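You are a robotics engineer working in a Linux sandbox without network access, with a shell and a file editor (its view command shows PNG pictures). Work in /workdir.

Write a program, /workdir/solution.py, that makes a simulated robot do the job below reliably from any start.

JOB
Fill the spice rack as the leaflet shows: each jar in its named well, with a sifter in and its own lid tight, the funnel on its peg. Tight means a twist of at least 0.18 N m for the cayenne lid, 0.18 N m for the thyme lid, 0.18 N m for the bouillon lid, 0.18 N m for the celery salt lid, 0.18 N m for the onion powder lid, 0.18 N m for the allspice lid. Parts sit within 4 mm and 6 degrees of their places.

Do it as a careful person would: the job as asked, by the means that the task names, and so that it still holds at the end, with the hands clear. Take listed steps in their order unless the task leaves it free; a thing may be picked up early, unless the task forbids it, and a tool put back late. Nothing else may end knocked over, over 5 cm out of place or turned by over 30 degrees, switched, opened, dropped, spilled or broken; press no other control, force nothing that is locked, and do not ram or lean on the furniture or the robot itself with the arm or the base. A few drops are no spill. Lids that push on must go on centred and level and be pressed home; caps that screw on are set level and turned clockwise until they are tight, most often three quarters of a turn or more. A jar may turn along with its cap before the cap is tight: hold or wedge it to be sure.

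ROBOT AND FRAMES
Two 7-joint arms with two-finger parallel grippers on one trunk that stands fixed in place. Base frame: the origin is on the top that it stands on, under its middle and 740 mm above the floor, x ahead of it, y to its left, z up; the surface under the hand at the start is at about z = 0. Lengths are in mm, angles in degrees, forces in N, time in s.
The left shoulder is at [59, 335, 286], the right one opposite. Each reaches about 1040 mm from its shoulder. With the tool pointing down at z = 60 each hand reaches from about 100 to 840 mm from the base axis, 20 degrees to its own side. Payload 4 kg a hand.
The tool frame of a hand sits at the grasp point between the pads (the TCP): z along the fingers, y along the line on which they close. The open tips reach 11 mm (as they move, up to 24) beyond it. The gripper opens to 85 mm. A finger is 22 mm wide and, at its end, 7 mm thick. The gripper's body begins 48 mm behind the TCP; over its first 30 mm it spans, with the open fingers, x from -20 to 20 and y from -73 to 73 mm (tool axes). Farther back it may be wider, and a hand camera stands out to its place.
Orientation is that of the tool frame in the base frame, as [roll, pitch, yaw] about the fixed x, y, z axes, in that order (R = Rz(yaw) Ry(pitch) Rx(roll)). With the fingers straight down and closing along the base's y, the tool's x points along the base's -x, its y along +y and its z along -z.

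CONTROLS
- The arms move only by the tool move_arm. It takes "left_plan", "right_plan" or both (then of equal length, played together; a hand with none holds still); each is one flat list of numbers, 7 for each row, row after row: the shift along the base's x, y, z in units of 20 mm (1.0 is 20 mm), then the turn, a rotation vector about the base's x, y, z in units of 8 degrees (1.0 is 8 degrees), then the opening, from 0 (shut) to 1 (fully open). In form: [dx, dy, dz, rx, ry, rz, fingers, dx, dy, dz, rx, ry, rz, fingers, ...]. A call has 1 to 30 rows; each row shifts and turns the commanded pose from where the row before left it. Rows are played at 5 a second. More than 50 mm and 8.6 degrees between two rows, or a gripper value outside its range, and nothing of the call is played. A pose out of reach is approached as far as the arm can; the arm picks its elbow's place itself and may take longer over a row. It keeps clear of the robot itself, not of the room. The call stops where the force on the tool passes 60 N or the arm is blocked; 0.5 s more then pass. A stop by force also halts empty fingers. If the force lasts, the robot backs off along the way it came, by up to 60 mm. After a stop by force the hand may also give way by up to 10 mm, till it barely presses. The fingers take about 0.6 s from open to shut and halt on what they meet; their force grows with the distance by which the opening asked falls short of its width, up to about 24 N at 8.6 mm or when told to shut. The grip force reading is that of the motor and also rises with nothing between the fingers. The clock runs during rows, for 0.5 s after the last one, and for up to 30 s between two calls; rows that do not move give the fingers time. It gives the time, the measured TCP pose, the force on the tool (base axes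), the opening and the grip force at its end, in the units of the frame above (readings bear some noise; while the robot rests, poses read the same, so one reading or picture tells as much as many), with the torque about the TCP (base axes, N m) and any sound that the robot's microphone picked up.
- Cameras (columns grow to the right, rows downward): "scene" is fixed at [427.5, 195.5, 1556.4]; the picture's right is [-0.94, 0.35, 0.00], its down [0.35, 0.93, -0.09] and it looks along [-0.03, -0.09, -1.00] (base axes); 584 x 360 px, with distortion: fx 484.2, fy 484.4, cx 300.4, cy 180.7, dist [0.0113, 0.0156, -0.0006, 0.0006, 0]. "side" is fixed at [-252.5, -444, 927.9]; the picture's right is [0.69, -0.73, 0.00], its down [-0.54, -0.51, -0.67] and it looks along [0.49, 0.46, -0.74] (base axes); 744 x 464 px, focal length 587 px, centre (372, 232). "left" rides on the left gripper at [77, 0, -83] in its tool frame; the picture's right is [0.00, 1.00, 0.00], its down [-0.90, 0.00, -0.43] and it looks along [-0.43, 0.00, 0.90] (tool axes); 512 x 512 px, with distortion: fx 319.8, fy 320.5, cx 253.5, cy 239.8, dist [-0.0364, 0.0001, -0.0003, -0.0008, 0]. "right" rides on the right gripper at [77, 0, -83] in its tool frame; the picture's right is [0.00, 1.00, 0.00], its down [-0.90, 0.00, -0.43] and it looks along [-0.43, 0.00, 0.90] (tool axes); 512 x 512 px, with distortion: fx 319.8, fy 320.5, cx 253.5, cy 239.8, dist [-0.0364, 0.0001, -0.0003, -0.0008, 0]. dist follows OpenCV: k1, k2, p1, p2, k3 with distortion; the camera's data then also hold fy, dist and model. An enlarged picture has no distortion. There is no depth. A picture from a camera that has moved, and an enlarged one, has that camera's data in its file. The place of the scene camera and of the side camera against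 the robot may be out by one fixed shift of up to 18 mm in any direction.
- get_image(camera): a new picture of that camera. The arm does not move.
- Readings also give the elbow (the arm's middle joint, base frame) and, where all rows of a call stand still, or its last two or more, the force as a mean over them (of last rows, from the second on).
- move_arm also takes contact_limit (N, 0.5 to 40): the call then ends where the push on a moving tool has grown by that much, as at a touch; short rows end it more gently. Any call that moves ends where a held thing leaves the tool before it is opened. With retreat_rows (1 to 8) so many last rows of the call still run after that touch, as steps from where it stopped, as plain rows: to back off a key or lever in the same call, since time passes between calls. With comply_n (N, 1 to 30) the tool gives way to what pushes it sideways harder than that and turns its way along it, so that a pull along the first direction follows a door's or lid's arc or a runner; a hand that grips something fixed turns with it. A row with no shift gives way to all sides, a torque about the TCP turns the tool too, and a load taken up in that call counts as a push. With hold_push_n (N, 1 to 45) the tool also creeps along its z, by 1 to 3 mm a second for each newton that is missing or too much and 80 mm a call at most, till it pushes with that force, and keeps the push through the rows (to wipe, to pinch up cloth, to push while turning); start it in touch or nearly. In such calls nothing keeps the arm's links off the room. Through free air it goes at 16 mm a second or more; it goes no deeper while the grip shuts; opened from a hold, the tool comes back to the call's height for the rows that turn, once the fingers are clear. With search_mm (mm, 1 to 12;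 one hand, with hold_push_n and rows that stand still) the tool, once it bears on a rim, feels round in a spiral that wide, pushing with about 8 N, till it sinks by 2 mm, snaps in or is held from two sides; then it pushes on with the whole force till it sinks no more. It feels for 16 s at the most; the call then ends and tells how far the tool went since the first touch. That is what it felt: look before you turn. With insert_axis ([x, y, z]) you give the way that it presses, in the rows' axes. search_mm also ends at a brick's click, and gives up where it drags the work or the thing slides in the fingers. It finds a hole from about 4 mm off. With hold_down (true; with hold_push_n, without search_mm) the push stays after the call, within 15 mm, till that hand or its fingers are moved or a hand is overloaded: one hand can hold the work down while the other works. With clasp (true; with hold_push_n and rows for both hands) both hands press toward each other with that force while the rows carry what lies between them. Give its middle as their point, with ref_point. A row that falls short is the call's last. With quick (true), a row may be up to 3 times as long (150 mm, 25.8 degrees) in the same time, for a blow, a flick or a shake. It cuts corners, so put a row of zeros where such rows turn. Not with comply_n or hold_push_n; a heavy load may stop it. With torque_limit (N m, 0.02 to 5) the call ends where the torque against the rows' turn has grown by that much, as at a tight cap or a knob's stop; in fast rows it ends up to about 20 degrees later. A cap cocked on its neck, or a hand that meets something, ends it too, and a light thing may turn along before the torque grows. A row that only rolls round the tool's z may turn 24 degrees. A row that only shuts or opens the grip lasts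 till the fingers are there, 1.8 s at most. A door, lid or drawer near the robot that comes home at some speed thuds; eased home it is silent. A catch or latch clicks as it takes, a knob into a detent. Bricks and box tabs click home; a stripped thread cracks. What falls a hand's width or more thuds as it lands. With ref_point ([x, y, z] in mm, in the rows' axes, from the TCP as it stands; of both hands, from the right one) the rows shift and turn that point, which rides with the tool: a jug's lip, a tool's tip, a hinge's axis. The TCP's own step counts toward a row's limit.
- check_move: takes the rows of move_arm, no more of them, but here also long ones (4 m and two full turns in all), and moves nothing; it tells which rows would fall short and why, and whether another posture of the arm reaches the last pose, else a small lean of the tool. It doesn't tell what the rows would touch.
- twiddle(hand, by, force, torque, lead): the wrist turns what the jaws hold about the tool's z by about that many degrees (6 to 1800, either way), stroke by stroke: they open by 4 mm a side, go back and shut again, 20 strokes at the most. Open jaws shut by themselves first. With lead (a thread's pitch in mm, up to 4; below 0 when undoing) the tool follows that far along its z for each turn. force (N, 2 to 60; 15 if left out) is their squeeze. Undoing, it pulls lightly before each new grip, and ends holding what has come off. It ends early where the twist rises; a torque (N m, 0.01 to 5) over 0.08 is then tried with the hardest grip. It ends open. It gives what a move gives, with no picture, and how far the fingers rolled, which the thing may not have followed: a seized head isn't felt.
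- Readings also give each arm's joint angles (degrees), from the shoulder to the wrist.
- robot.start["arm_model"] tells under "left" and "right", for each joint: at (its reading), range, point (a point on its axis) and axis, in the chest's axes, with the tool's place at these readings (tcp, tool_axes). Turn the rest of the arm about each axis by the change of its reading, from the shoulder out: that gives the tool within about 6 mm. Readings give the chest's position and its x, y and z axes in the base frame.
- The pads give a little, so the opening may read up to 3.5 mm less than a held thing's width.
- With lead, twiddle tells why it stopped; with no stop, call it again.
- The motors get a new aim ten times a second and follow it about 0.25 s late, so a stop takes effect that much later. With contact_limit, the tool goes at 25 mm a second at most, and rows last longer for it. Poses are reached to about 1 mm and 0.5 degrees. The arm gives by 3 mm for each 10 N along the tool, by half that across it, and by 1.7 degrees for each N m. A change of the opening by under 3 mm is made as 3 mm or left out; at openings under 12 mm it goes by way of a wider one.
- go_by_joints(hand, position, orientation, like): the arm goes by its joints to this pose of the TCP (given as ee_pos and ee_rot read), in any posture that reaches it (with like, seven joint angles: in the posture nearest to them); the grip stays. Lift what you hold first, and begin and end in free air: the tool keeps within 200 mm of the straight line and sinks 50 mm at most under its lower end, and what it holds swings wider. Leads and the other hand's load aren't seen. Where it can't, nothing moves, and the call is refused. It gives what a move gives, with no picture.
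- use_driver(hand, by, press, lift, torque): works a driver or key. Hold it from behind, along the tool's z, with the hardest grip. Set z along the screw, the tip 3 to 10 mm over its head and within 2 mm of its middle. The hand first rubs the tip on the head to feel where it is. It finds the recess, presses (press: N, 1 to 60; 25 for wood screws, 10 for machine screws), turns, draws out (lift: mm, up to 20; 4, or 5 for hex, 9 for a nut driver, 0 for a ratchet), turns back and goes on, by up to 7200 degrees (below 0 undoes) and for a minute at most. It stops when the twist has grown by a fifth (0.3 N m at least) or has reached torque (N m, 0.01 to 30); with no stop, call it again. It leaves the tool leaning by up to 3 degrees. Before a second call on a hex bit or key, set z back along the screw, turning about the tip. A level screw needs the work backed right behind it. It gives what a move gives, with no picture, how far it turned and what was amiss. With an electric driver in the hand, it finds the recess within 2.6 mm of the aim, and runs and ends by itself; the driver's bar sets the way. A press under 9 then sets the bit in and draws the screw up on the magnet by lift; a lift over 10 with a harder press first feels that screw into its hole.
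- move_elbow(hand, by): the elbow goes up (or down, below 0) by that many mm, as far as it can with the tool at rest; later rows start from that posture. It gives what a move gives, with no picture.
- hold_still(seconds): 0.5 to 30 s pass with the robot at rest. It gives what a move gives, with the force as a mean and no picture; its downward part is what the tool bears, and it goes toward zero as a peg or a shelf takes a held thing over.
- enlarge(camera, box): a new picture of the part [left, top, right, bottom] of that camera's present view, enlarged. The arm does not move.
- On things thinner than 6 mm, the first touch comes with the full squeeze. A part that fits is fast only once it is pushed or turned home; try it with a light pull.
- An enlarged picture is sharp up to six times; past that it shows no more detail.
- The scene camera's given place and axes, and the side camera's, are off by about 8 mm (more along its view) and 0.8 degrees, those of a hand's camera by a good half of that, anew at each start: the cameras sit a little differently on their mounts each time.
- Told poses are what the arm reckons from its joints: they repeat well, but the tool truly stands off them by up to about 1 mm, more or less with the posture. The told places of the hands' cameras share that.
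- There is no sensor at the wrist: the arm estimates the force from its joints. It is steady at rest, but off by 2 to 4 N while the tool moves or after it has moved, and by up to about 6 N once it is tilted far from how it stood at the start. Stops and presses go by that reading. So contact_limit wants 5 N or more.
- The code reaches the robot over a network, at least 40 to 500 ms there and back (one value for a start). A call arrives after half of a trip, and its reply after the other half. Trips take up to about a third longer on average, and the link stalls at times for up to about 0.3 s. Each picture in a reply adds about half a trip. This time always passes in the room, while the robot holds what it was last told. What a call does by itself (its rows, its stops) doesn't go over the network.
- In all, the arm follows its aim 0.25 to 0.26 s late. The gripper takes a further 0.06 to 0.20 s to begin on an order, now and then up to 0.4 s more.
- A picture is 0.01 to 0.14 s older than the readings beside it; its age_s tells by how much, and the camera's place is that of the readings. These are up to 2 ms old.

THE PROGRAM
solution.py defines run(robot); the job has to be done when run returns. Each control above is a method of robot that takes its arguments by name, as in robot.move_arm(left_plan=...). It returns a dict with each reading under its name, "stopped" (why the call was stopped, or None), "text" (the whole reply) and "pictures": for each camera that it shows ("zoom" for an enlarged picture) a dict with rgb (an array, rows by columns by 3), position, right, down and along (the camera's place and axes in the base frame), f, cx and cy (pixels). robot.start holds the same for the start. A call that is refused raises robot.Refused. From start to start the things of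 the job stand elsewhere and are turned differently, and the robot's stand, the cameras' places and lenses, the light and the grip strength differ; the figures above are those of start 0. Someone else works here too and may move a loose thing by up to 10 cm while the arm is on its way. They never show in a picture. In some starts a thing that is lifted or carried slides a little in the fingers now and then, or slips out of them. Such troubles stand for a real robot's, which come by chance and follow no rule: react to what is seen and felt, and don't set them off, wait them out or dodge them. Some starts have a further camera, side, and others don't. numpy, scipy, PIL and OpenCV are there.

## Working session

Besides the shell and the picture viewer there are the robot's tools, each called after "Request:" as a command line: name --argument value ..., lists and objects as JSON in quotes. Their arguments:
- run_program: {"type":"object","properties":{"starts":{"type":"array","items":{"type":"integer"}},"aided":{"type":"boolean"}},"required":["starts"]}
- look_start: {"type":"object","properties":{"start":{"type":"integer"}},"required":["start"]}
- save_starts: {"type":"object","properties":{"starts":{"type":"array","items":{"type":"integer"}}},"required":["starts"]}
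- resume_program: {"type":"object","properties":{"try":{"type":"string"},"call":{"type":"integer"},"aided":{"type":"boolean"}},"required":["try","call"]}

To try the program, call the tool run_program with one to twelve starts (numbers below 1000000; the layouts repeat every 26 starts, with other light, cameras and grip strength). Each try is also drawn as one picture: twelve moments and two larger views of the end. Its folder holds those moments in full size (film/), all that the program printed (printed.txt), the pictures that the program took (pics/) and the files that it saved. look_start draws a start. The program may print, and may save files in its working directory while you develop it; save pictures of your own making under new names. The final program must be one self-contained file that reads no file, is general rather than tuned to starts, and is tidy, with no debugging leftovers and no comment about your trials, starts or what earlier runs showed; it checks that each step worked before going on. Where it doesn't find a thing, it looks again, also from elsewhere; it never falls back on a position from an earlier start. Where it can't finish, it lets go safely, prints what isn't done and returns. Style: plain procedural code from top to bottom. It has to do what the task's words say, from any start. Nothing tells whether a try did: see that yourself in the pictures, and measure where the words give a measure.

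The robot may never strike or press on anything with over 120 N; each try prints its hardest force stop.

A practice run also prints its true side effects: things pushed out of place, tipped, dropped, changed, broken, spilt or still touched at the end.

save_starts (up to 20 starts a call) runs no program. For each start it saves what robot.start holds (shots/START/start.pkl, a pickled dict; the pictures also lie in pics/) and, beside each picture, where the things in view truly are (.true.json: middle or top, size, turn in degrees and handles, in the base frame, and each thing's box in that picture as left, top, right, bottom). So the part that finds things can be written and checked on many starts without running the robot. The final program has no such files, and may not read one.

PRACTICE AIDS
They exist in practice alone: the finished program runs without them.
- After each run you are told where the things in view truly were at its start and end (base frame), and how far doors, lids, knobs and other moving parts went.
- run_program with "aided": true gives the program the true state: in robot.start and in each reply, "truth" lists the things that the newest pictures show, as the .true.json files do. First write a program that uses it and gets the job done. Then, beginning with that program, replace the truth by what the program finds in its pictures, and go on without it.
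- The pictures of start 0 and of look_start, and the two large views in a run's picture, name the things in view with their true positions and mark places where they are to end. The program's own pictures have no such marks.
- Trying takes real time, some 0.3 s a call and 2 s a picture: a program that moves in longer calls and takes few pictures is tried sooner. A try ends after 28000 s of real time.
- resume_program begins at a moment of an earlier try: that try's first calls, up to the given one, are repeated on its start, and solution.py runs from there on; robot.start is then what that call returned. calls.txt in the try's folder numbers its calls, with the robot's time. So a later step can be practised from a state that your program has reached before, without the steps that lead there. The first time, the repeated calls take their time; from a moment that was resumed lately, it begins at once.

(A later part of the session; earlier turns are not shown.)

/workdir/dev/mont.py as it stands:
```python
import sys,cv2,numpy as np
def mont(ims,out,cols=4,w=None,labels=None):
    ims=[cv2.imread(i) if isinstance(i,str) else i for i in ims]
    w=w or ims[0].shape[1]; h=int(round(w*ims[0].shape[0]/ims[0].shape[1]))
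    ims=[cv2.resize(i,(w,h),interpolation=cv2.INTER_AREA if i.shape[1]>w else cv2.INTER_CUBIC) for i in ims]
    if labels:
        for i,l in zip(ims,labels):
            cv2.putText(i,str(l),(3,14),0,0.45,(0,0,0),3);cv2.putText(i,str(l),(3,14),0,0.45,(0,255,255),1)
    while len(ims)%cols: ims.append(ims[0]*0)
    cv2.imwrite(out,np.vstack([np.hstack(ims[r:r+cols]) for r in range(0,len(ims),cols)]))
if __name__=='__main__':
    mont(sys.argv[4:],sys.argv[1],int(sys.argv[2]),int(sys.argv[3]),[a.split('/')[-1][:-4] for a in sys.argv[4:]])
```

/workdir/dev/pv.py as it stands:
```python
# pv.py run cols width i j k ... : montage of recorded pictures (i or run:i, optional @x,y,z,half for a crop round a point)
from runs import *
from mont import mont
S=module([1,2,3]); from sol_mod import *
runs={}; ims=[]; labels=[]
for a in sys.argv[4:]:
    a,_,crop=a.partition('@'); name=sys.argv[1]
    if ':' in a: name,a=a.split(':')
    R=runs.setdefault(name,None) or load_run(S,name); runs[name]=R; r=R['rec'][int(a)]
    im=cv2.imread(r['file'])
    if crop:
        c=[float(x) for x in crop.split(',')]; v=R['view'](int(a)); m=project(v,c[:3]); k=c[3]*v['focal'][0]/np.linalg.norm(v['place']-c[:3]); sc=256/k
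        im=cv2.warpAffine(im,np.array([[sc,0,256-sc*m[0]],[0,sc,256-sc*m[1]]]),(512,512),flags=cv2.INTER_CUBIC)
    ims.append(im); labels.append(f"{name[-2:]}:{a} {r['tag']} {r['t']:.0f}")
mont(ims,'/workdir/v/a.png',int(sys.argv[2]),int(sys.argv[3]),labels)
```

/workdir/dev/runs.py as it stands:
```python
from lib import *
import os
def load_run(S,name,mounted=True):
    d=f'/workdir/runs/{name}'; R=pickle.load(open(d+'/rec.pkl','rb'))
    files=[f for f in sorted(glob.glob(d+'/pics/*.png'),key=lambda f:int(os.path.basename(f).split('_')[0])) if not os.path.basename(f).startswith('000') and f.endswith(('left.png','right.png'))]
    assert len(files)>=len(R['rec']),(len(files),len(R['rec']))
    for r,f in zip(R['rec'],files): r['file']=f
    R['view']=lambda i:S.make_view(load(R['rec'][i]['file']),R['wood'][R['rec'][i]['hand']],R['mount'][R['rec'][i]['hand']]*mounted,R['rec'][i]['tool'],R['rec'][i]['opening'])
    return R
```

```bash
cd /workdir; grep -v "elbow" runs/025_start20/log.txt | awk '$1>130 && $1<300' | cut -c1-250 | head -60; grep -v "elbow" runs/025_start20/log.txt | awk '$1>355 && $1<470' | grep "pic\|take\|elbow" | cut -c1-250 | head -40; head -30 runs/025_start20/calls.txt
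```

```text
  164.6 pic 20 left snapshot
  164.6 locate jar bouillon [717.5 123.8   0.    0.    0.   35.8] [-2.1  0.  -0.2] 0.97
  169.1 pic 21 left snapshot
  169.1 locate jar bouillon [718.  123.9   0.    0.    0.   35.8] [ 0.5  0.1 -0.1] 0.95
  178.1 pic 22 left snapshot
  178.1 held jar [-0.5  0.9 -0.5] 0.54 0.95
  178.1 seat jar bouillon [-0.1  0.   0.2  0.   0.  -0.1] 0.86
  184.3 insert jar [0. 0.] touch 0.44 gap 0.34 [   0.3   -1.2    0.3 -359.9   -0.4] [-2.4  4.   9.1]
  187.2 pic 23 left snapshot
  187.2 check jar bouillon [ 0.3 -1.   1.   0.   0.   0.1] 1.00
  187.2 done jar bouillon
  187.2 take jar thyme left [510.  292.7  72.1  36.    0. ] [510.  292.7   0.    0.    0.   36. ]
  190.8 pic 24 left snapshot
  190.8 locate jar thyme [510.6 293.2   0.    0.    0.   36.1] [0.6 0.6 0.1] 0.94
  194.7 pic 25 left snapshot
  194.7 locate jar thyme [510.4 293.1   0.    0.    0.   35.6] [-0.2 -0.1 -0.5] 0.93
  204.2 pic 26 left snapshot
  204.2 held jar [-0.  -0.1 -1.3] 0.19 1.00
  204.2 seat jar thyme [ 0.   0.2 -0.1  0.   0.  -0.1] 0.83
  210.9 insert jar [0. 0.] touch 1.64 gap 1.54 [   0.3    0.2    1.5 -360.1   -0.2] [-1.4  2.2  6.6]
  213.9 pic 27 left snapshot
  213.9 check jar thyme [ 0.2 -0.7  0.8  0.   0.   0. ] 0.93
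  213.9 done jar thyme
  213.9 take jar cayenne left [514.9 435.4  72.1   0.    0. ] [514.9 435.4   0.    0.    0.    0. ]
  218.2 pic 28 left snapshot
  218.2 locate jar cayenne [515.8 435.    0.    0.    0.    1.1] [ 0.9 -0.3  1.1] 0.99
  222.8 pic 29 left snapshot
  222.8 locate jar cayenne [516.  435.    0.    0.    0.    1.2] [ 0.2 -0.   0. ] 1.00
  231.8 pic 30 left snapshot
  231.8 held jar [2.3 0.9 0.1] 0.66 0.60
  231.8 seat jar cayenne [-0.3 -0.5 -0.1  0.   0.   0.1] 0.78
  234.5 insert jar [0. 0.] touch 35.53 gap 35.53 [   2.    -1.4   35.5 -360.1    0.6] [0.4 1.7 0.5]
  237.3 pic 31 left snapshot
  237.3 held jar [-1.3 -0.1 -0.3] -0.13 0.62
  237.3 seat jar cayenne [ 0.2  0.3 -0.1  0.   0.   0.1] 0.81
  239.9 insert jar [0. 0.] touch 36.14 gap 36.14 [   0.5   -0.4   36.1 -360.     0.5] [-1.   1.4 -0.5]
  241.9 pic 32 left snapshot
  241.9 held jar [-0.8  1.5 -0.4] -0.03 0.60
  241.9 seat jar cayenne [ 0.1 -0.1  0.1  0.   0.  -0.1] 0.85
  244.4 insert jar [1.2 0. ] touch 36.25 gap 36.25 [  -0.4   -0.9   36.2 -360.     0.7] [-1.   1.8  0.8]
  246.8 insert jar [0.4 1.1] touch 36.75 gap 36.75 [  -0.8   -0.3   36.7 -360.    -0.2] [-1.6  2.2  1.4]
  249.1 insert jar [-1.   0.7] touch 36.64 gap 36.64 [  -0.6   -0.3   36.6 -360.5   -0. ] [-0.5  2.4  1. ]
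  251.3 insert jar [-1.  -0.7] touch 36.42 gap 36.42 [   0.6    1.    36.4 -360.    -0.2] [0.2 2.7 1.2]
  253.6 insert jar [ 0.4 -1.1] touch 36.24 gap 36.24 [  -0.7    0.    36.2 -360.     0.4] [-1.3  2.   0.6]
  255.6 pic 33 left snapshot
  255.6 held jar [ 1.3  0.1 -0.6] -0.86 0.67
  255.6 seat jar cayenne [-0.1  0.3  0.   0.   0.  -0. ] 0.80
  257.2 STOP move_arm [array([436.5,  86.8, 152.8, -39.8,  -0.4])] stopped in row 3 (left hand): the force on the tool passed its limit at 60 N (the readings are from after the stop); the commanded pose is now the measured one
  258.3 insert jar [2.3 0. ] touch 37.50 gap 37.50 [  -1.1    0.5   37.5 -359.9    0.2] [-0.3  1.8  1.5]
  260.6 insert jar [1.6 1.6] touch 37.20 gap 37.20 [  -0.3   -0.1   37.2 -359.9    0.1] [0.3 1.6 0.8]
  262.8 insert jar [0.  2.3] touch 37.40 gap 37.40 [  -0.6   -0.6   37.4 -360.4   -0. ] [0.  1.2 1.4]
  264.9 insert jar [-1.6  1.6] touch 37.41 gap 37.41 [   0.4   -0.6   37.4 -359.8    0.4] [-0.5  1.  -1.7]
  267.2 insert jar [-2.3  0. ] touch 36.40 gap 36.40 [  -0.2    0.4   36.4 -360.3   -0.1] [-0.3  1.8 -0.4]
  269.5 insert jar [-1.6 -1.6] touch 37.41 gap 37.41 [   0.1   -0.3   37.4 -359.9    0.5] [-0.7  1.4  1.5]
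  271.8 insert jar [-0.  -2.3] touch 37.61 gap 37.61 [   0.2    0.3   37.6 -359.9   -0. ] [-2.5  1.5  1.7]
  273.9 insert jar [ 1.6 -1.6] touch 37.69 gap 37.69 [  -0.5    0.2   37.7 -360.5   -0.2] [-2.   1.4  2.5]
  282.2 take jar cayenne left [488.1 210.4  72.1 -29.8   0. ] [488.1 210.4   0.    0.    0.  -29.8]
  283.6 pic 34 left snapshot
  283.6 locate jar cayenne [493.5 209.6   0.    0.    0.  -38. ] [ 5.4 -0.8 -8.2] 1.01
  287.5 pic 35 left snapshot
  359.0 pic 42 right snapshot
  363.7 pic 43 right snapshot
  372.1 pic 44 right snapshot
  380.7 pic 45 right snapshot
  388.5 pic 46 right snapshot
  408.6 pic 47 right snapshot
  445.9 take jar onion powder right [247.1 210.7  72.1  60.3   0. ] [247.1 210.7   0.    0.    0.   60.3]
  447.2 pic 48 right snapshot
  452.5 pic 49 right snapshot
  461.3 pic 50 right snapshot
1 2.4 s move_arm
2 9.6 s go_by_joints
3 12.4 s move_arm
4 12.5 s get_image
5 12.6 s get_image
6 16.7 s move_arm
7 19.5 s move_arm
8 22.5 s move_arm
9 24.9 s go_by_joints
10 26.9 s move_arm
11 27.0 s get_image
12 30.1 s move_arm
13 30.1 s get_image
14 33.2 s move_arm
15 35.6 s go_by_joints
16 35.8 s get_image
17 38.8 s move_arm
18 39.0 s get_image
19 41.9 s move_arm
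20 42.0 s get_image
21 44.7 s move_arm
22 44.8 s get_image
23 46.7 s move_arm
24 49.5 s go_by_joints
25 49.6 s get_image
26 52.3 s move_arm
27 52.4 s get_image
28 55.1 s move_arm
29 58.1 s go_by_joints
30 58.2 s get_image
```

View /workdir/runs/025_start20/film.png

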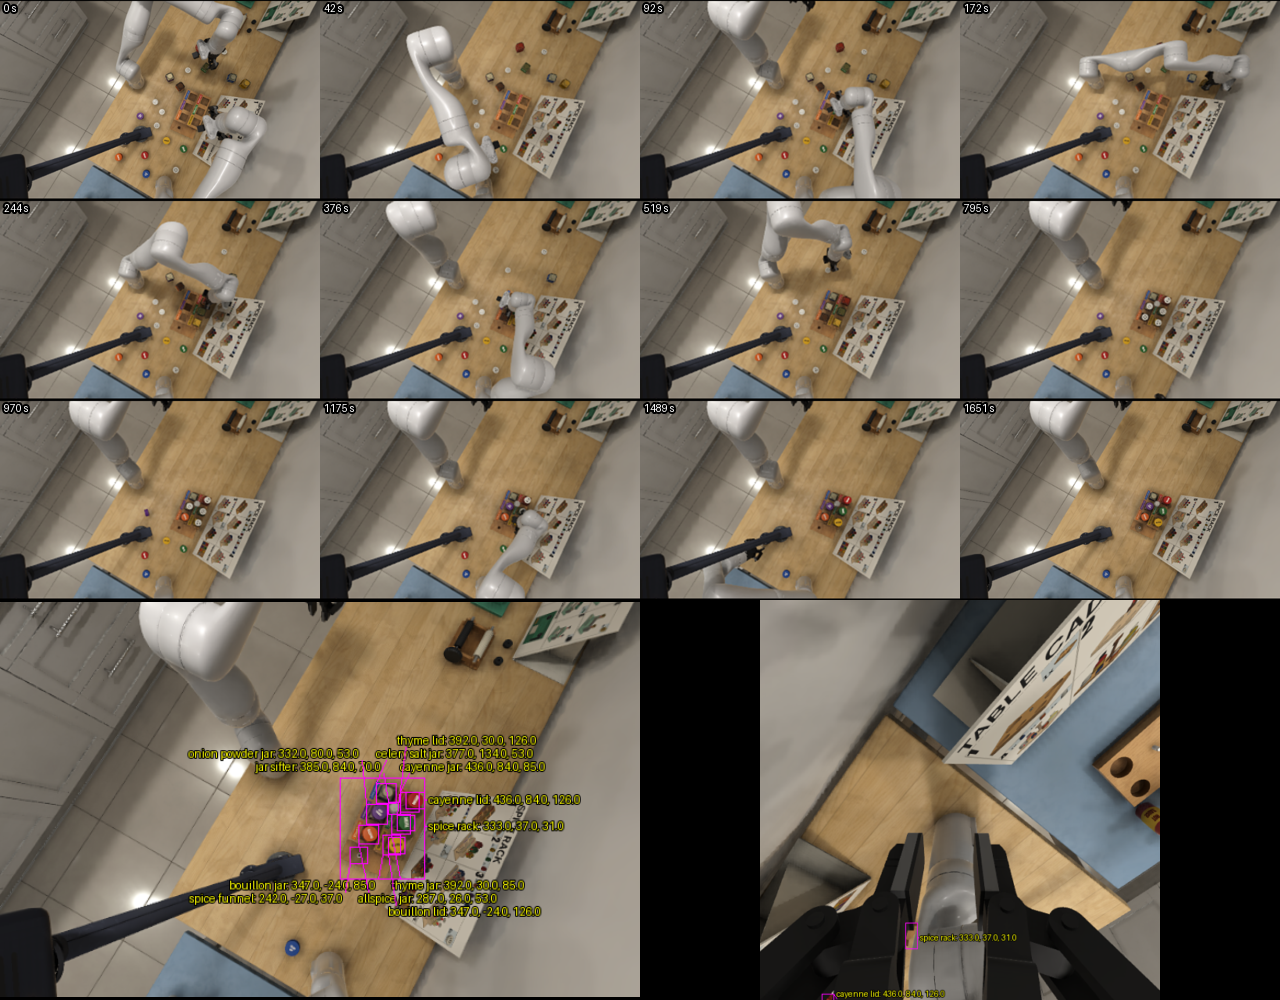

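```bash
cd /workdir/dev; python3 pv.py 025_start20 3 430 26 30 31 33 44 45 46 47 50 2>&1 | tail -3; grep -n "slid\|slip" ../runs/025_start20/calls.txt | head
```

```text
(no output)
```

View /workdir/v/a.png

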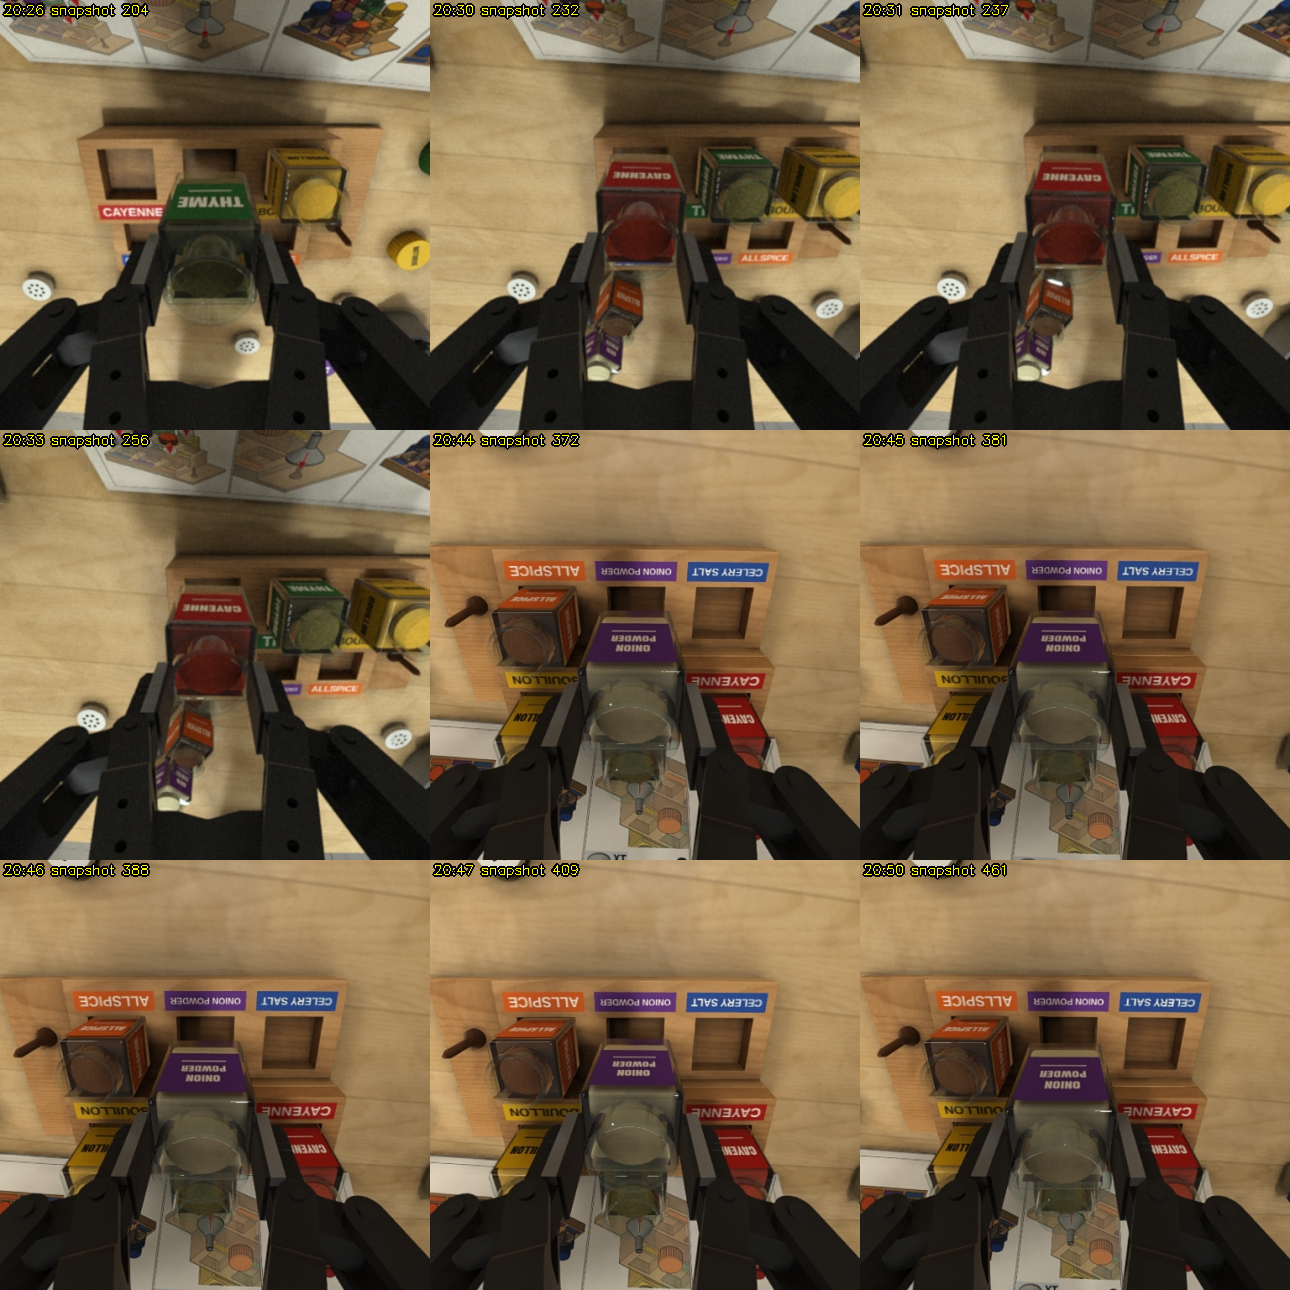

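```bash
cd /workdir; for d in runs/02[0-5]_start*; do [ -f $d/log.txt ] || continue; awk -v d=$d '/DROP/{drop=$1} /slipped/{ if ($1!=drop) print d, $0}' $d/log.txt | cut -c1-120; done; echo; for d in runs/02[0-5]_start*; do [ -f $d/log.txt ] || continue; n=$(grep -c " insert " $d/log.txt); m=$(grep " insert " $d/log.txt | sed 's/.*gap \([-0-9.]*\) .*/\1/' | awk '$1>2.7' | wc -l); echo -n "${d:5} $n/$m; "; done
```

```text
runs/020_start0   368.3 slipped sifter [186.  149.4 178.7 -48.5   0.2] 0.0
runs/020_start0   647.4 slipped sifter [429.9  80.2 176.7  -9.7  -0.7] 6.1
runs/021_start12  1038.3 slipped lid [ 280.4 -379.2   51.6  -75.1   14.9] 35.6
runs/022_start0   473.6 slipped lid [ 448.8 -106.4  182.5  -44.7   -0.1] 0.0
runs/022_start28   185.6 slipped lid [ 308.3 -315.2   81.8   -0.     0.6] 0.0
runs/022_start28   527.4 slipped sifter [376.4 129.3 220.5   5.1   0. ] 0.0
runs/023_start10   394.6 slipped jar [309.3 144.1 219.7 -65.3 -24.5] 0.0
runs/024_start28   598.3 slipped sifter [352.8  34.9 168.9  18.7   0.1] 0.0
runs/024_start5  1052.7 slipped funnel [ 177.7 -150.3  127.4   58.4    0.3] 0.0
runs/025_start15  1289.0 slipped jar [206.8 238.7 221.9  57.3   0.2] 0.0
runs/025_start20   556.0 slipped sifter [387.9  32.2 207.8 -40.1  -0.3] 0.0
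runs/025_start22   797.5 slipped sifter [ 167.8 -180.8  112.5  -44.3    0.3] 0.0
runs/025_start9   624.6 slipped sifter [264.8 434.9 107.2  62.4   0.2] 0.0

020_start0 22/8; 020_start2 16/1; 020_start25 14/0; 021_start10 19/0; 021_start11 19/0; 021_start12 20/1; 021_start13 0/0; 021_start14 0/0; 021_start15 0/0; 021_start16 19/0; 021_start3 0/0; 021_start5 0/0; 021_start7 19/0; 021_start8 20/1; 021_start9 0/0; 022_start0 0/0; 022_start12 0/0; 022_start26 0/0; 022_start27 0/0; 022_start28 0/0; 022_start29 0/0; 022_start30 0/0; 022_start31 0/0; 023_start10 0/0; 023_start11 0/0; 023_start16 0/0; 023_start27 0/0; 024_start0 19/0; 024_start1 21/2; 024_start20 20/3; 024_start28 32/15; 024_start3 20/1; 024_start4 17/0; 024_start5 34/15; 024_start6 19/0; 025_start13 22/5; 025_start15 175/165; 025_start18 18/1; 025_start20 47/30; 025_start22 38/23; 025_start28 34/15; 025_start4 121/105; 025_start9 18/2; 
```

```bash
cd /workdir; for d in runs/02[1-5]_start*; do [ -f $d/log.txt ] || continue; grep " insert \| held " $d/log.txt | awk -v d=${d:5} '/ held /{h=$0} / insert /{s=$0; sub(/.*gap /,"",s); split(s,a," "); if (a[1]>2.7 && $0 ~ /\[0\. 0\.\]/) print d, h, "|", $3, "gap", a[1]}' | cut -c1-150; done
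```

```text
021_start12   366.1 held jar [-0.5 -0.8 -0.9] 0.40 1.00 | jar gap 17.57
021_start8   997.9 held lid [-1.7 -0.7 -1.5] 2.65 0.89 | lid gap 3.67
024_start1   209.6 held jar [ 0.6 -0.  -1.1] 0.22 1.00 | jar gap 17.29
024_start1   315.1 held jar [ 0.2  0.9 -0.8] 0.52 0.98 | jar gap 16.92
024_start20   213.5 held jar [ 2.  -0.   0.6] -0.26 0.83 | jar gap 21.26
024_start20   218.6 held jar [-0.2 -0.2  0.7] 0.17 0.81 | jar gap 20.36
024_start28   306.3 held jar [0.7 0.9 0. ] 0.77 0.57 | jar gap 36.52
024_start28   312.4 held jar [-1.3  0.5  0.2] 3.18 0.55 | jar gap 37.12
024_start3   390.1 held jar [ 0.2 -0.4 -0.5] -0.12 0.88 | jar gap 16.31
024_start5   249.4 held jar [-0.5 -1.2 -0.7] 2.15 0.74 | jar gap 12.37
024_start5   256.9 held jar [-1.2  0.8 -0.2] 3.40 0.76 | jar gap 26.11
025_start13   233.6 held jar [ 0.1 -0.6 -0.6] 0.39 0.93 | jar gap 16.47
025_start13  1696.5 held funnel [-0.4 -0.  -0.1] 0.27 1.00 | funnel gap 13.58
025_start13  1706.0 held funnel [ 0.6  0.2 -0.2] -0.36 1.00 | funnel gap 11.94
025_start15   455.4 held jar [ 0.1  0.7 -0.6] 0.01 0.98 | jar gap 54.36
025_start15   461.4 held jar [ 1.4  0.2 -0.2] 1.01 0.64 | jar gap 47.66
025_start15   535.9 held jar [ 0.2  0.8 -0.6] 0.10 1.00 | jar gap 51.96
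025_start15   542.5 held jar [-3.6  0.1  0.8] 3.85 0.62 | jar gap 47.12
025_start15   611.7 held jar [-0.1  1.4  0.3] 0.33 0.98 | jar gap 53.29
025_start15   617.7 held jar [-2.9  0.2  0.2] 2.71 0.58 | jar gap 46.24
025_start15   688.4 held jar [-0.1  0.8 -0.1] 0.24 1.00 | jar gap 47.52
025_start15   694.6 held jar [ 0.3 -0.2 -0.5] -1.68 0.74 | jar gap 43.85
025_start15   766.2 held jar [ 2.   1.  -1.3] 1.43 1.00 | jar gap 52.71
025_start15   771.5 held jar [ 0.6 -0.1  0.5] -1.86 0.69 | jar gap 44.79
025_start15   841.0 held jar [ 0.2  0.6 -0.5] 0.05 1.00 | jar gap 51.80
025_start15   847.0 held jar [-0.3  0.3  0.3] 0.22 0.60 | jar gap 45.04
025_start15   915.9 held jar [-0.1  1.  -0.3] 0.15 1.00 | jar gap 47.70
025_start15   922.1 held jar [-0.3 -0.7 -0.3] -0.54 0.69 | jar gap 43.43
025_start15   992.8 held jar [ 0.2  0.9 -0.4] 0.19 0.98 | jar gap 52.96
025_start15   998.6 held jar [-1.9 -0.4  0.6] 2.36 0.52 | jar gap 47.39
025_start15  1067.3 held jar [-0.2  0.7 -0.2] 0.16 1.00 | jar gap 52.84
025_start15  1073.3 held jar [ 1.1  1.4 -0. ] 0.43 0.77 | jar gap 47.39
025_start15  1141.7 held jar [ 0.4  0.4 -0.9] -0.03 1.00 | jar gap 49.32
025_start15  1147.8 held jar [0.3 0.8 0.2] -0.25 0.74 | jar gap 45.00
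025_start15  1216.8 held jar [ 0.8  0.1 -0.5] -0.09 1.00 | jar gap 52.80
025_start15  1222.7 held jar [ 1.6  2.3 -0.2] -1.16 0.65 | jar gap 47.67
025_start18   304.2 held jar [ 1.  -0.5 -0.9] -0.15 1.00 | jar gap 16.87
025_start20   231.8 held jar [2.3 0.9 0.1] 0.66 0.60 | jar gap 35.53
025_start20   237.3 held jar [-1.3 -0.1 -0.3] -0.13 0.62 | jar gap 36.14
025_start20   372.1 held jar [ 0.8 -1.  -0.1] 1.82 0.93 | jar gap 5.04
025_start20   380.7 held jar [ 0.4  0.1 -0.7] 0.09 0.95 | jar gap 6.01
025_start22  1592.2 held lid [-1.9 -0.2 -1.2] 2.22 0.74 | lid gap 9.52
025_start22  1772.2 held funnel [ 0.2  0.5 -0.2] 0.18 0.89 | funnel gap 13.99
025_start22  1781.2 held funnel [-0.3  0.8  0. ] 0.59 0.74 | funnel gap 13.76
025_start22  1887.2 held funnel [-0.3  0.4 -0.1] -0.08 0.92 | funnel gap 13.32
025_start22  1896.4 held funnel [ 0.2  0.5 -0.1] 0.99 0.81 | funnel gap 5.46
025_start28   309.7 held jar [-0.2 -0.1 -0.8] 0.10 0.98 | jar gap 6.06
025_start28   319.4 held jar [ 2.1 -0.4 -0.6] 0.87 0.98 | jar gap 23.44
025_start4  1923.6 held funnel [ 1.1  0.  -0.4] 0.05 0.81 | funnel gap 32.52
025_start4  1931.5 held funnel [-3.3  0.8 -0. ] 2.18 0.79 | funnel gap 32.51
025_start4  2026.6 held funnel [ 0.3  0.7 -0.2] 0.23 0.86 | funnel gap 33.26
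025_start4  2035.4 held funnel [-3.6  0.4 -0.2] 2.42 0.82 | funnel gap 32.77
025_start4  2127.1 held funnel [ 1.   0.2 -0. ] 0.37 0.86 | funnel gap 33.92
025_start4  2135.8 held funnel [-1.8  0.  -0.2] -0.17 0.72 | funnel gap 32.08
025_start4  2229.7 held funnel [ 0.7 -0.4 -0.2] -0.12 0.73 | funnel gap 33.61
025_start4  2237.7 held funnel [1.1 0.3 0. ] -0.24 0.39 | funnel gap 33.75
025_start4  2338.4 held funnel [ 1.  -0.1 -0.3] -0.13 0.81 | funnel gap 30.39
025_start4  2346.5 held funnel [-0.9 -0.6  0. ] -0.34 0.39 | funnel gap 28.13
025_start4  2449.7 held funnel [ 0.5 -0.7 -0.2] 0.55 0.78 | funnel gap 31.12
025_start4  2457.9 held funnel [-0.4  1.5  0.2] -0.15 0.37 | funnel gap 31.75
025_start4  2582.7 held funnel [ 0.4  0.1 -0.2] 0.44 0.81 | funnel gap 27.44
025_start4  2591.2 held funnel [-1.3 -1.3 -0. ] -0.15 0.31 | funnel gap 28.62
025_start9   212.7 held jar [-1.1 -1.1 -0.1] 0.22 0.93 | jar gap 16.85
025_start9   218.1 held jar [ 0.3  0.7 -0.5] 0.04 0.93 | jar gap 16.69
```

```bash
cd /workdir; sed -i "s/r\['tag'\]} {r/r['tag'][:0]} {r/" dev/pv.py; L(){ grep -v "elbow" runs/025_start$1/log.txt | awk -v a=$2 -v b=$3 '$1>=a && $1<=b' | sed 's/ snapshot//' | cut -c1-170; }; L 20 555 600; echo; L 20 700 782 | grep -v "pic" | tail -22; echo; L 18 458 500; L 18 600 704 | grep -v pic | tail
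```

```text
  556.0 STOP move_arm [array([387.9,  32.2, 207.8, -40.1,  -0.3])] stopped in row 12 (left hand): the held thing left the tool; the commanded pose is now the measured one
  556.0 slipped sifter [387.9  32.2 207.8 -40.1  -0.3] 0.0
  556.0 lose sifter None [387.8  32.2]
  557.0 pic 62 left
  563.1 pic 63 left
  568.6 pic 64 left
  568.6 candidate sifter [382.1  86.5  62. ] [384.1  82.5  69.5] [ 0. -9.] 3 0.80
  568.6 candidate sifter [ 294.9 -299.2    0. ] [ 306.9 -325.2    7.5] [180.  -3.] 2 0.38
  568.6 candidate sifter [ 349.2 -271.5    0. ] [ 377.2 -269.5    7.5] [180.   0.] 2 0.58
  568.6 take sifter thyme left [162.9  97.4  32.1 300.    0. ] [162.9  97.4   0.    0.    0.    0. ]
  577.7 pic 65 left
  577.7 locate flat [162.5  97.9   0.    0.    0.   10.4] [-0.5  0.5] 1.00
  582.1 pic 66 left
  582.1 locate flat [162.5  97.8   0.    0.    0.   10. ] [ 0.  -0.1] 1.00
  589.7 pic 67 left
  589.7 held sifter [0.  0.5 0.2] -0.64 1.00
  589.7 seat sifter thyme [-0.4 -0.2 -0.3  0.   0.   0. ] 0.92
  595.3 insert sifter [0. 0.] touch -0.45 gap -0.65 [   0.6   -1.1   -0.7 -359.7    0.7] [-4.6  4.5 25.3]
  598.0 pic 68 left
  598.0 check sifter thyme [-0.1 -1.  -1.1  0.   0.  25.2] 1.00
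  598.0 done sifter thyme
  598.0 take sifter cayenne right [138.5 170.6  32.1  45.    0. ] [138.5 170.6   0.    0.    0.    0. ]

  700.5 take sifter onion powder right [ 157.1 -261.6   29.    45.   -30. ] [ 149.  -269.8    0.     0.     0.     0. ]
  706.6 locate flat [ 149.6 -270.2    0.     0.     0.    41.8] [ 0.7 -0.4] 1.00
  710.7 locate flat [ 149.2 -270.3    0.     0.     0.    41.6] [-0.4 -0.1] 1.00
  731.6 take sifter onion powder left [  97.6 -179.8   32.1  344.8    0. ] [  97.6 -179.8    0.     0.     0.    59.8]
  758.5 locate flat [  96.9 -179.7    0.     0.     0.   101.8] [-0.8  0.1] 1.00
  763.0 locate flat [  96.6 -179.5    0.     0.     0.   101.8] [-0.3  0.2] 1.00
  772.6 held sifter [0.6 1.1 0.1] -0.36 1.00
  772.6 seat sifter onion powder [ 0.7 -0.2 -0.7  0.   0.   0. ] 0.86
  778.8 insert sifter [0. 0.] touch 0.08 gap -0.11 [   0.1   -0.2   -0.1 -360.     0.2] [-4.7  3.8 24.8]
  781.6 check sifter onion powder [-0.2  0.2 -0.8  0.   0.  26.3] 1.00
  781.6 done sifter onion powder
  781.6 FAILED sifter celery salt

  458.6 DROP sifter None [429.5 113.2 192.7   0.7  -0.1]
  458.6 NO TRAVEL left [446.7 136.4 207.7 368.2   0.1] at [429.5 113.2 192.7   0.7  -0.1] [ 29.4  23.1  -1.   99.8   0.3  57.1 -31.1]
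  458.6 slipped sifter [429.5 113.2 192.7   0.7  -0.1] 0.0
  458.6 lose sifter None [429.6 113.1]
  459.9 pic 53 left
  466.4 pic 54 left
  472.6 pic 55 left
  472.6 candidate sifter [410.   98.7  62. ] [414.   96.7  69.5] [ 0. -9.] 3 0.85
  472.6 candidate sifter [321.4 292.   30. ] [331.4 278.   48.3] [90.  9.] 2 0.64
  472.6 candidate sifter [634.3 -54.7   0. ] [634.3 -60.7  18.3] [90. 27.] 2 0.45
  472.6 candidate sifter [363.3 253.7  94.1] [355.3 255.7 101.6] [180.   3.] 2 0.55
  472.6 take sifter bouillon left [293.5 522.1  32.1  45.    0. ] [293.5 522.1   0.    0.    0.    0. ]
  483.3 pic 56 left
  483.3 locate flat [293.8 522.4   0.    0.    0.    7.1] [0.3 0.2] 1.00
  488.7 pic 57 left
  488.7 locate flat [293.5 522.5   0.    0.    0.    7.1] [-0.2  0.1] 1.00
  498.8 pic 58 left
  498.8 held sifter [-0.9 -0.6 -0.1] 0.19 1.00
  498.8 seat sifter bouillon [-0.2  0.  -0.1  0.   0.   0. ] 0.87
  651.2 locate flat [183.2 378.5   0.    0.    0.   28.7] [ 0.2 -0.2] 1.00
  675.0 take sifter onion powder right [218.7 223.8  32.1  74.7   0. ] [218.7 223.8   0.    0.    0.   59.7]
  678.3 locate flat [218.4 223.4   0.    0.    0.  102.3] [-0.2 -0.4] 1.00
  683.1 locate flat [218.4 223.5   0.    0.    0.  102.8] [0.  0.1] 1.00
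  693.2 held sifter [-0.4  0.2  0.2] -0.31 1.00
  693.2 seat sifter onion powder [-0.3 -1.5 -0.2  0.   0.   0. ] 0.98
  700.1 insert sifter [0. 0.] touch -0.03 gap -0.63 [   0.5    1.3   -0.6 -359.6    0. ] [-3.9 -8.4 25.5]
  703.7 check sifter onion powder [ 0.9  1.  -1.1  0.   0.  29.2] 1.00
  703.7 done sifter onion powder
  703.7 FAILED sifter celery salt
```

```bash
cd /workdir; L(){ grep -v "elbow" runs/025_start$1/log.txt | awk -v a=$2 -v b=$3 '$1>=a && $1<=b' | sed 's/ snapshot//' | awk '/ pic /{printf "[%s %s] ", $3, substr($4,1,1); next} {print}' | cut -c1-200; }; L 4 685 833 | head -50; echo; L 4 1191 1300 | head -50
```

```text
  685.2 DROP lid allspice [245.7 -67.7 174.8  26.7   0.1]
  685.2 NO TRAVEL left [244.  -23.5 204.  410.4   0.1] at [245.7 -67.7 174.8  26.7   0.1] [ 74.7  25.7  13.9  99.9  -7.2  55.3 -84.6]
  685.2 slipped lid [245.7 -67.7 174.8  26.7   0.1] 0.0
  685.2 lose lid allspice [246.  -67.6]
[83 l] [84 l] [85 l] [86 l] [87 l] [88 r] [89 r] [90 r]   756.4 candidate lid [ 541.3 -165.     0. ] [ 547.3 -173.    22. ] [90. 63.] 2 0.53
[91 r]   762.9 candidate lid [ 541.3 -165.     0. ] [ 547.3 -173.    22. ] [90. 63.] 2 0.53
[92 r]   768.7 candidate lid [ 541.3 -165.     0. ] [ 547.3 -173.    22. ] [90. 63.] 2 0.53
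[93 l] [94 l] [95 l] [96 l] [97 l] [98 l] [99 l]   824.8 candidate lid [216.1 -19.5  30. ] [222.1 -21.5  52. ] [90. 21.] 2 0.57
[100 l]   832.2 candidate lid [216.1 -19.5  30. ] [224.1 -23.5  52. ] [90. 33.] 3 0.61
  832.2 FAILED lid allspice
  832.2 take lid onion powder right [ 314.5 -296.7   32.5   15.     0. ] [ 314.5 -296.7    0.     0.     0.     0. ]

 1191.0 DROP lid cayenne [ 154.3 -111.3  181.   -66.4   -0.1]
 1191.0 NO TRAVEL left [320.8 116.9 236.2 410.4   0.1] at [ 154.3 -111.3  181.   -66.4   -0.1] [ 62.6  28.7 -22.3  95.9  12.4  58.  -22.7]
 1191.0 slipped lid [ 154.3 -111.3  181.   -66.4   -0.1] 0.0
 1191.0 lose lid cayenne [ 154.5 -111.7]
[121 l] [122 l] [123 l]  1203.6 candidate lid [283.3  89.1  62. ] [309.3 117.1  84. ] [ 90. 168.] 2 0.56
[124 l]  1211.9 candidate lid [ 313.8 -234.7    0. ] [ 311.8 -234.7   22. ] [90. 33.] 2 1.00
 1211.9 candidate lid [362.4 209.7   0. ] [342.4 181.7  22. ] [ 90. 144.] 2 0.70
 1211.9 candidate lid [287.2 109.1  62. ] [309.2 115.1  84. ] [ 90. 168.] 2 0.64
 1211.9 take lid cayenne right [ 318.1 -230.6   35.    33.   -30. ] [ 303.  -240.4   22.     0.    90.    33. ]
[125 r]  1235.4 locate lid cayenne [ 303.  -240.4   22.     0.    90.    33. ] [0. 0. 0.] 0.97
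 1235.4 hollow 1.00
 1235.4 grasp failed moved lid [46.3 28.9 96.7 -0.1 -0.1] 62.3
 1237.5 take lid cayenne right [ 311.8 -234.7   37.1   33.     0. ] [ 320.6 -229.    22.     0.   -90.    33. ]
[126 r]  1242.1 locate lid cayenne [ 320.6 -229.    22.     0.   -90.    33. ] [0. 0. 0.] 1.00
 1242.1 hollow 0.81
[127 r]  1246.3 locate lid cayenne [ 320.6 -229.    22.     0.   -90.    33. ] [0. 0. 0.] 1.00
 1246.3 hollow 0.81
 1260.0 lose lid cayenne [ 315.7 -226.8]
[128 r] [129 r] [130 r]  1272.0 candidate lid [ 301.7 -226.8    0. ] [ 303.7 -226.8   22. ] [90. 30.] 3 1.00
 1272.0 take lid cayenne right [ 310.2 -223.1   35.    30.   -30. ] [ 294.6 -232.1   22.     0.    90.    30. ]
[131 r]  1277.5 locate lid cayenne [ 294.6 -232.1   22.     0.    90.    30. ] [0. 0. 0.] 0.97
 1277.5 hollow 1.00
 1277.5 grasp failed moved lid [47.7 27.7 95.1  0.3 -0.1] 62.3
 1279.3 take lid cayenne right [ 303.7 -226.8   37.1   30.     0. ] [ 312.8 -221.6   22.     0.   -90.    30. ]
[132 r]  1280.9 locate lid cayenne [ 312.8 -221.6   22.     0.   -90.    30. ] [0. 0. 0.] 1.01
 1280.9 hollow 0.83
[133 r]  1285.0 locate lid cayenne [ 312.8 -221.6   22.     0.   -90.    30. ] [0. 0. 0.] 1.00
 1285.0 hollow 0.83
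 1298.0 lose lid cayenne [ 314.6 -227.5]
[134 r] 
```

View /workdir/runs/025_start4/film.png

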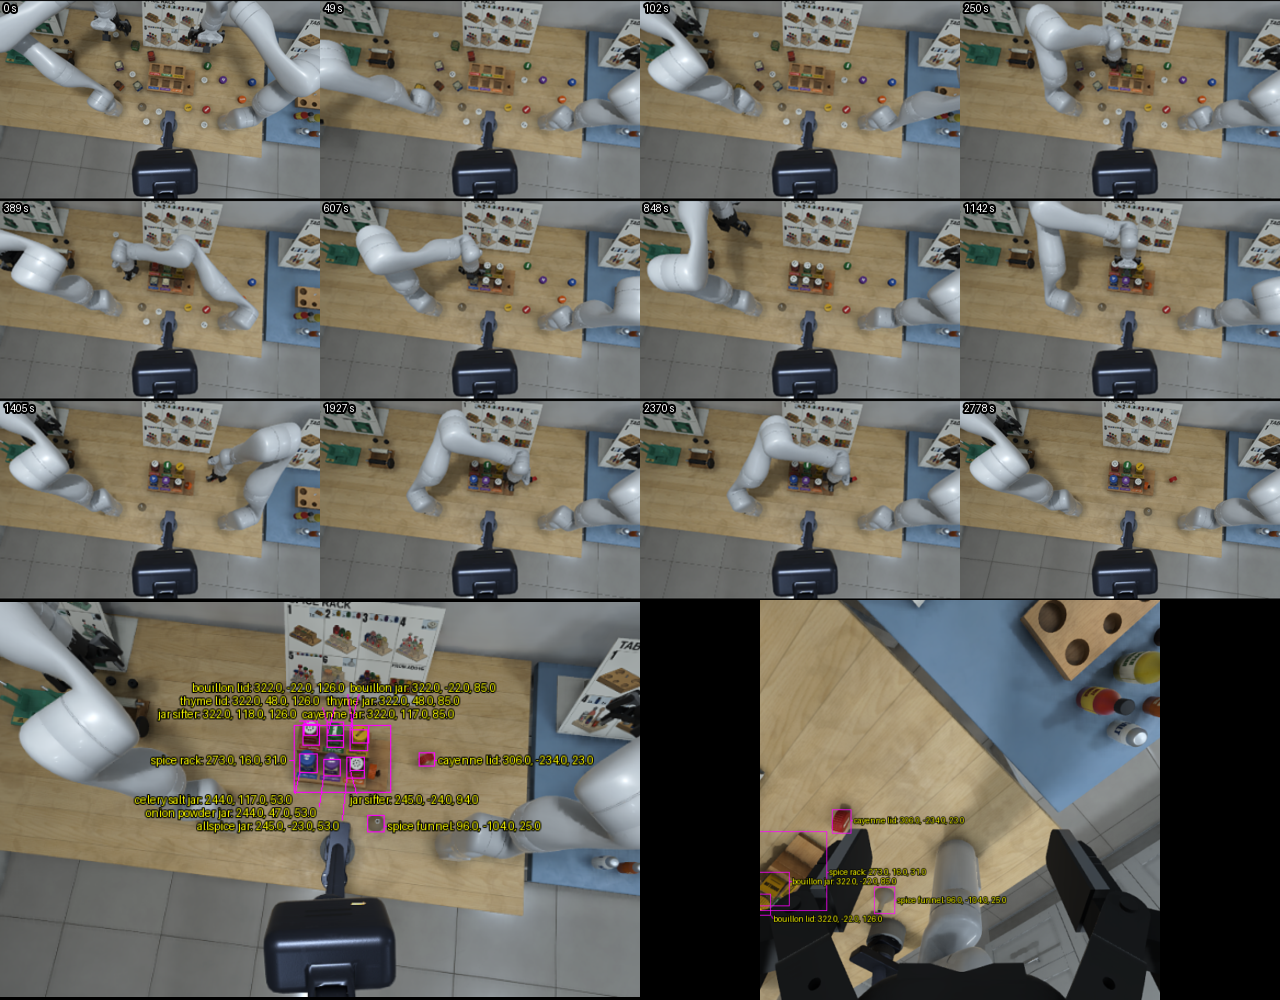

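```bash
cd /workdir; cat > dev/lg.sh <<'E'
#!/bin/bash
grep -v "elbow" /workdir/runs/$1/log.txt | awk -v a=$2 -v b=$3 '$1>=a && $1<=b' | sed 's/ snapshot//' | awk '/ pic /{printf "[%s%s] ", $3, substr($4,1,1); next} {gsub(/  +/," "); print}' | cut -c1-${4:-220}
E
chmod +x dev/lg.sh; dev/lg.sh 025_start9 317 453 | head -30; echo; dev/lg.sh 025_start15 176 191; dev/lg.sh 025_start15 375 388;  dev/lg.sh 025_start15 1289 1301; echo; dev/lg.sh 025_start13 910 925; dev/lg.sh 025_start22 487 546
```

```text
 317.4 DROP jar onion powder [282.8 365. 117.1 22.5 0.3]
 317.4 NO TRAVEL left [311.8 189.7 157.3 358.1 0.2] at [282.8 365. 117.1 22.5 0.3] [ -2.6 9.4 7.3 141.4 -2.1 29. -10.9]
 317.4 slipped jar [282.8 365. 117.1 22.5 0.3] 0.0
 317.4 lose jar onion powder [283.1 365.3]
[46l] [47l] [48l]  329.9 take jar onion powder left [ 153.6 -136.2 72.1 252. 0. ] [ 153.6 -136.2 0. 0. 0. 72. ]
[49l]  340.1 locate jar onion powder [ 180.4 -168.5 22. 0. 90. 174. ] [ 26.8 -32.3 102. ] 0.77
 340.1 grasp failed not there jar [ 0.4 -0.3 109.3 0.1 -0.3] 62.4
 341.8 lose jar onion powder [ 153.6 -136.2]
[50l] [51l] [52l]  354.0 candidate jar [262.9 153.3 30. ] [256.9 171.3 52. ] [90. 36.] 2 0.38
[53l]  360.1 candidate jar [262.9 153.3 30. ] [256.9 171.3 52. ] [90. 36.] 2 0.38
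[54l]  367.5 candidate jar [262.9 153.3 30. ] [256.9 171.3 52. ] [90. 36.] 2 0.38
[55r] [56r] [57r] [58r] [59r] [60l] [61l] [62l] [63l] [64l]  453.0 candidate jar [320.4 439.6 0. ] [330.4 441.6 22. ] [90. 27.] 2 0.88
 453.0 FAILED jar onion powder
 453.0 take jar celery salt left [298.2 539. 72.1 45. 0. ] [298.2 539. 0. 0. 0. 45. ]

 176.7 DROP jar bouillon [427.5 51.7 183.6 -3.8 -0.2]
 176.7 NO TRAVEL left [463.6 23.4 188.6 356.5 0.1] at [427.5 51.7 183.6 -3.8 -0.2] [ 21.1 29.9 -23.9 93.5 13.6 59.6 -45.4]
 176.7 slipped jar [427.5 51.7 183.6 -3.8 -0.2] 0.0
 176.7 lose jar bouillon [427.9 51.8]
[24l] [25l] [26l]  190.1 candidate jar [388.8 132.1 30. ] [386.8 140.1 52. ] [ 90. 105.] 3 0.88
 190.1 candidate jar [434.6 29.1 62. ] [440.6 27.1 103. ] [ 0. 54.] 3 0.60
 190.1 FAILED jar bouillon
 190.1 take jar thyme left [435.3 422.1 72.1 342. 0. ] [435.3 422.1 0. 0. 0. 72. ]
 375.4 DROP jar onion powder [273.3 480.7 239.4 37.6 0.1]
 375.4 NO TRAVEL left [390.7 97.7 157.6 356.9 -0.2] at [273.3 480.7 239.4 37.6 0.1] [-40.6 -1.4 -4.7 121.4 -0.3 59.9 -1.6]
 375.4 slipped jar [273.3 480.7 239.4 37.6 0.1] 0.0
 375.4 lose jar onion powder [273.9 480.8]
[48l] [49l] [50l]  387.7 candidate jar [195.5 562.8 0. ] [203.5 566.8 22. ] [90. 75.] 3 0.89
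 387.7 candidate jar [349.2 142. 30. ] [341.2 136. 71. ] [0. 9.] 2 0.52
 387.7 FAILED jar onion powder
 387.7 take jar celery salt left [161. 247.5 69.2 279. -30. ] [159.3 258.5 0. 0. 0. 9. ]
 1289.0 STOP move_arm [array([206.8, 238.7, 221.9, 57.3, 0.2])] stopped in row 4 (right hand): the held thing left the tool; the commanded pose is now the measured one
 1289.0 NO TRAVEL right [395.1 168.3 157.1 356.7 0.2] at [206.8 238.7 221.9 57.3 0.2] [ 66.3 43.3 -19.8 60.5 13.7 78.1 -26.6]
 1289.0 slipped jar [206.8 238.7 221.9 57.3 0.2] 0.0
 1289.0 lose jar celery salt [206.7 239. ]
[122r] [123r] [124r]  1300.3 candidate jar [147.7 182.7 0. ] [145.7 180.7 22. ] [ 90. 213.] 3 0.97
 1300.3 candidate jar [352.8 194.8 30. ] [368.8 180.8 71. ] [ 0. 78.] 3 0.37
 1300.3 FAILED jar celery salt
 1300.3 take sifter thyme right [ 401.3 -327.3 32.1 0. 0. ] [ 401.3 -327.3 0. 0. 0. 0. ]

 910.7 DROP sifter None [ 417.7 -312.7 174.4 17. 0.2]
 910.7 NO TRAVEL right [ 431. -442.5 176.6 364.6 0.1] at [ 417.7 -312.7 174.4 17. 0.2] [ 14. 16.4 14. 114.8 -4.7 49.1 19.5]
 910.7 slipped sifter [ 417.7 -312.7 174.4 17. 0.2] 0.0
 910.7 lose sifter None [ 417.9 -312.9]
[94r] [95r] [96r]  924.5 candidate sifter [ 435.9 -249.5 12. ] [ 435.9 -251.5 30.3] [ 90. 117.] 3 0.59
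 924.5 candidate sifter [ -56.5 -264.6 0. ] [ -66.5 -260.6 7.5] [180. 0.] 2 0.27
 924.5 candidate sifter [ 434.2 -430.2 94.1] [ 438.2 -438.2 101.6] [ 0. -6.] 3 0.36
 924.5 candidate sifter [ 618.3 -323.2 0. ] [ 606.3 -319.2 7.5] [0. 0.] 2 0.59
 924.5 FAILED sifter celery salt
 924.5 take lid allspice right [ 453.6 -538.8 32.5 330. 0. ] [ 453.6 -538.8 0. 0. 0. 0. ]
 487.1 DROP jar onion powder [401. 48.4 239.3 14.7 0.4]
 487.1 NO TRAVEL left [325. 9.5 157.2 367.5 0.2] at [401. 48.4 239.3 14.7 0.4] [ 50.5 21.6 15.3 93.1 -5.8 65.9 -48.6]
 487.1 slipped jar [401. 48.4 239.3 14.7 0.4] 0.0
 487.1 lose jar onion powder [401.2 48.5]
[69l] [70l]  495.6 take jar onion powder left [ 249.5 -332.5 71.4 261. 15. ] [ 248.6 -338.2 0. 0. 0. 81. ]
[71l]  509.4 locate jar onion powder [ 273.5 -348. 22. 0. 90. 183. ] [ 24.9 -9.9 102. ] 0.73
 509.4 grasp failed not there jar [ 4.1 27.4 106.7 0.1 -0.1] 62.4
 511.5 lose jar onion powder [ 248.6 -338.2]
[72l] [73l] [74r] [75r] [76r]  545.5 candidate jar [291.3 -41.3 30. ] [283.3 -27.3 71. ] [0. 3.] 2 0.45
 545.5 candidate jar [ 585.2 -127.5 0. ] [ 585.2 -117.5 41. ] [ 0. 39.] 2 0.66
 545.5 FAILED jar onion powder
 545.5 take jar celery salt right [218.6 239.9 72.1 54. 0. ] [218.6 239.9 0. 0. 0. 54. ]
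```

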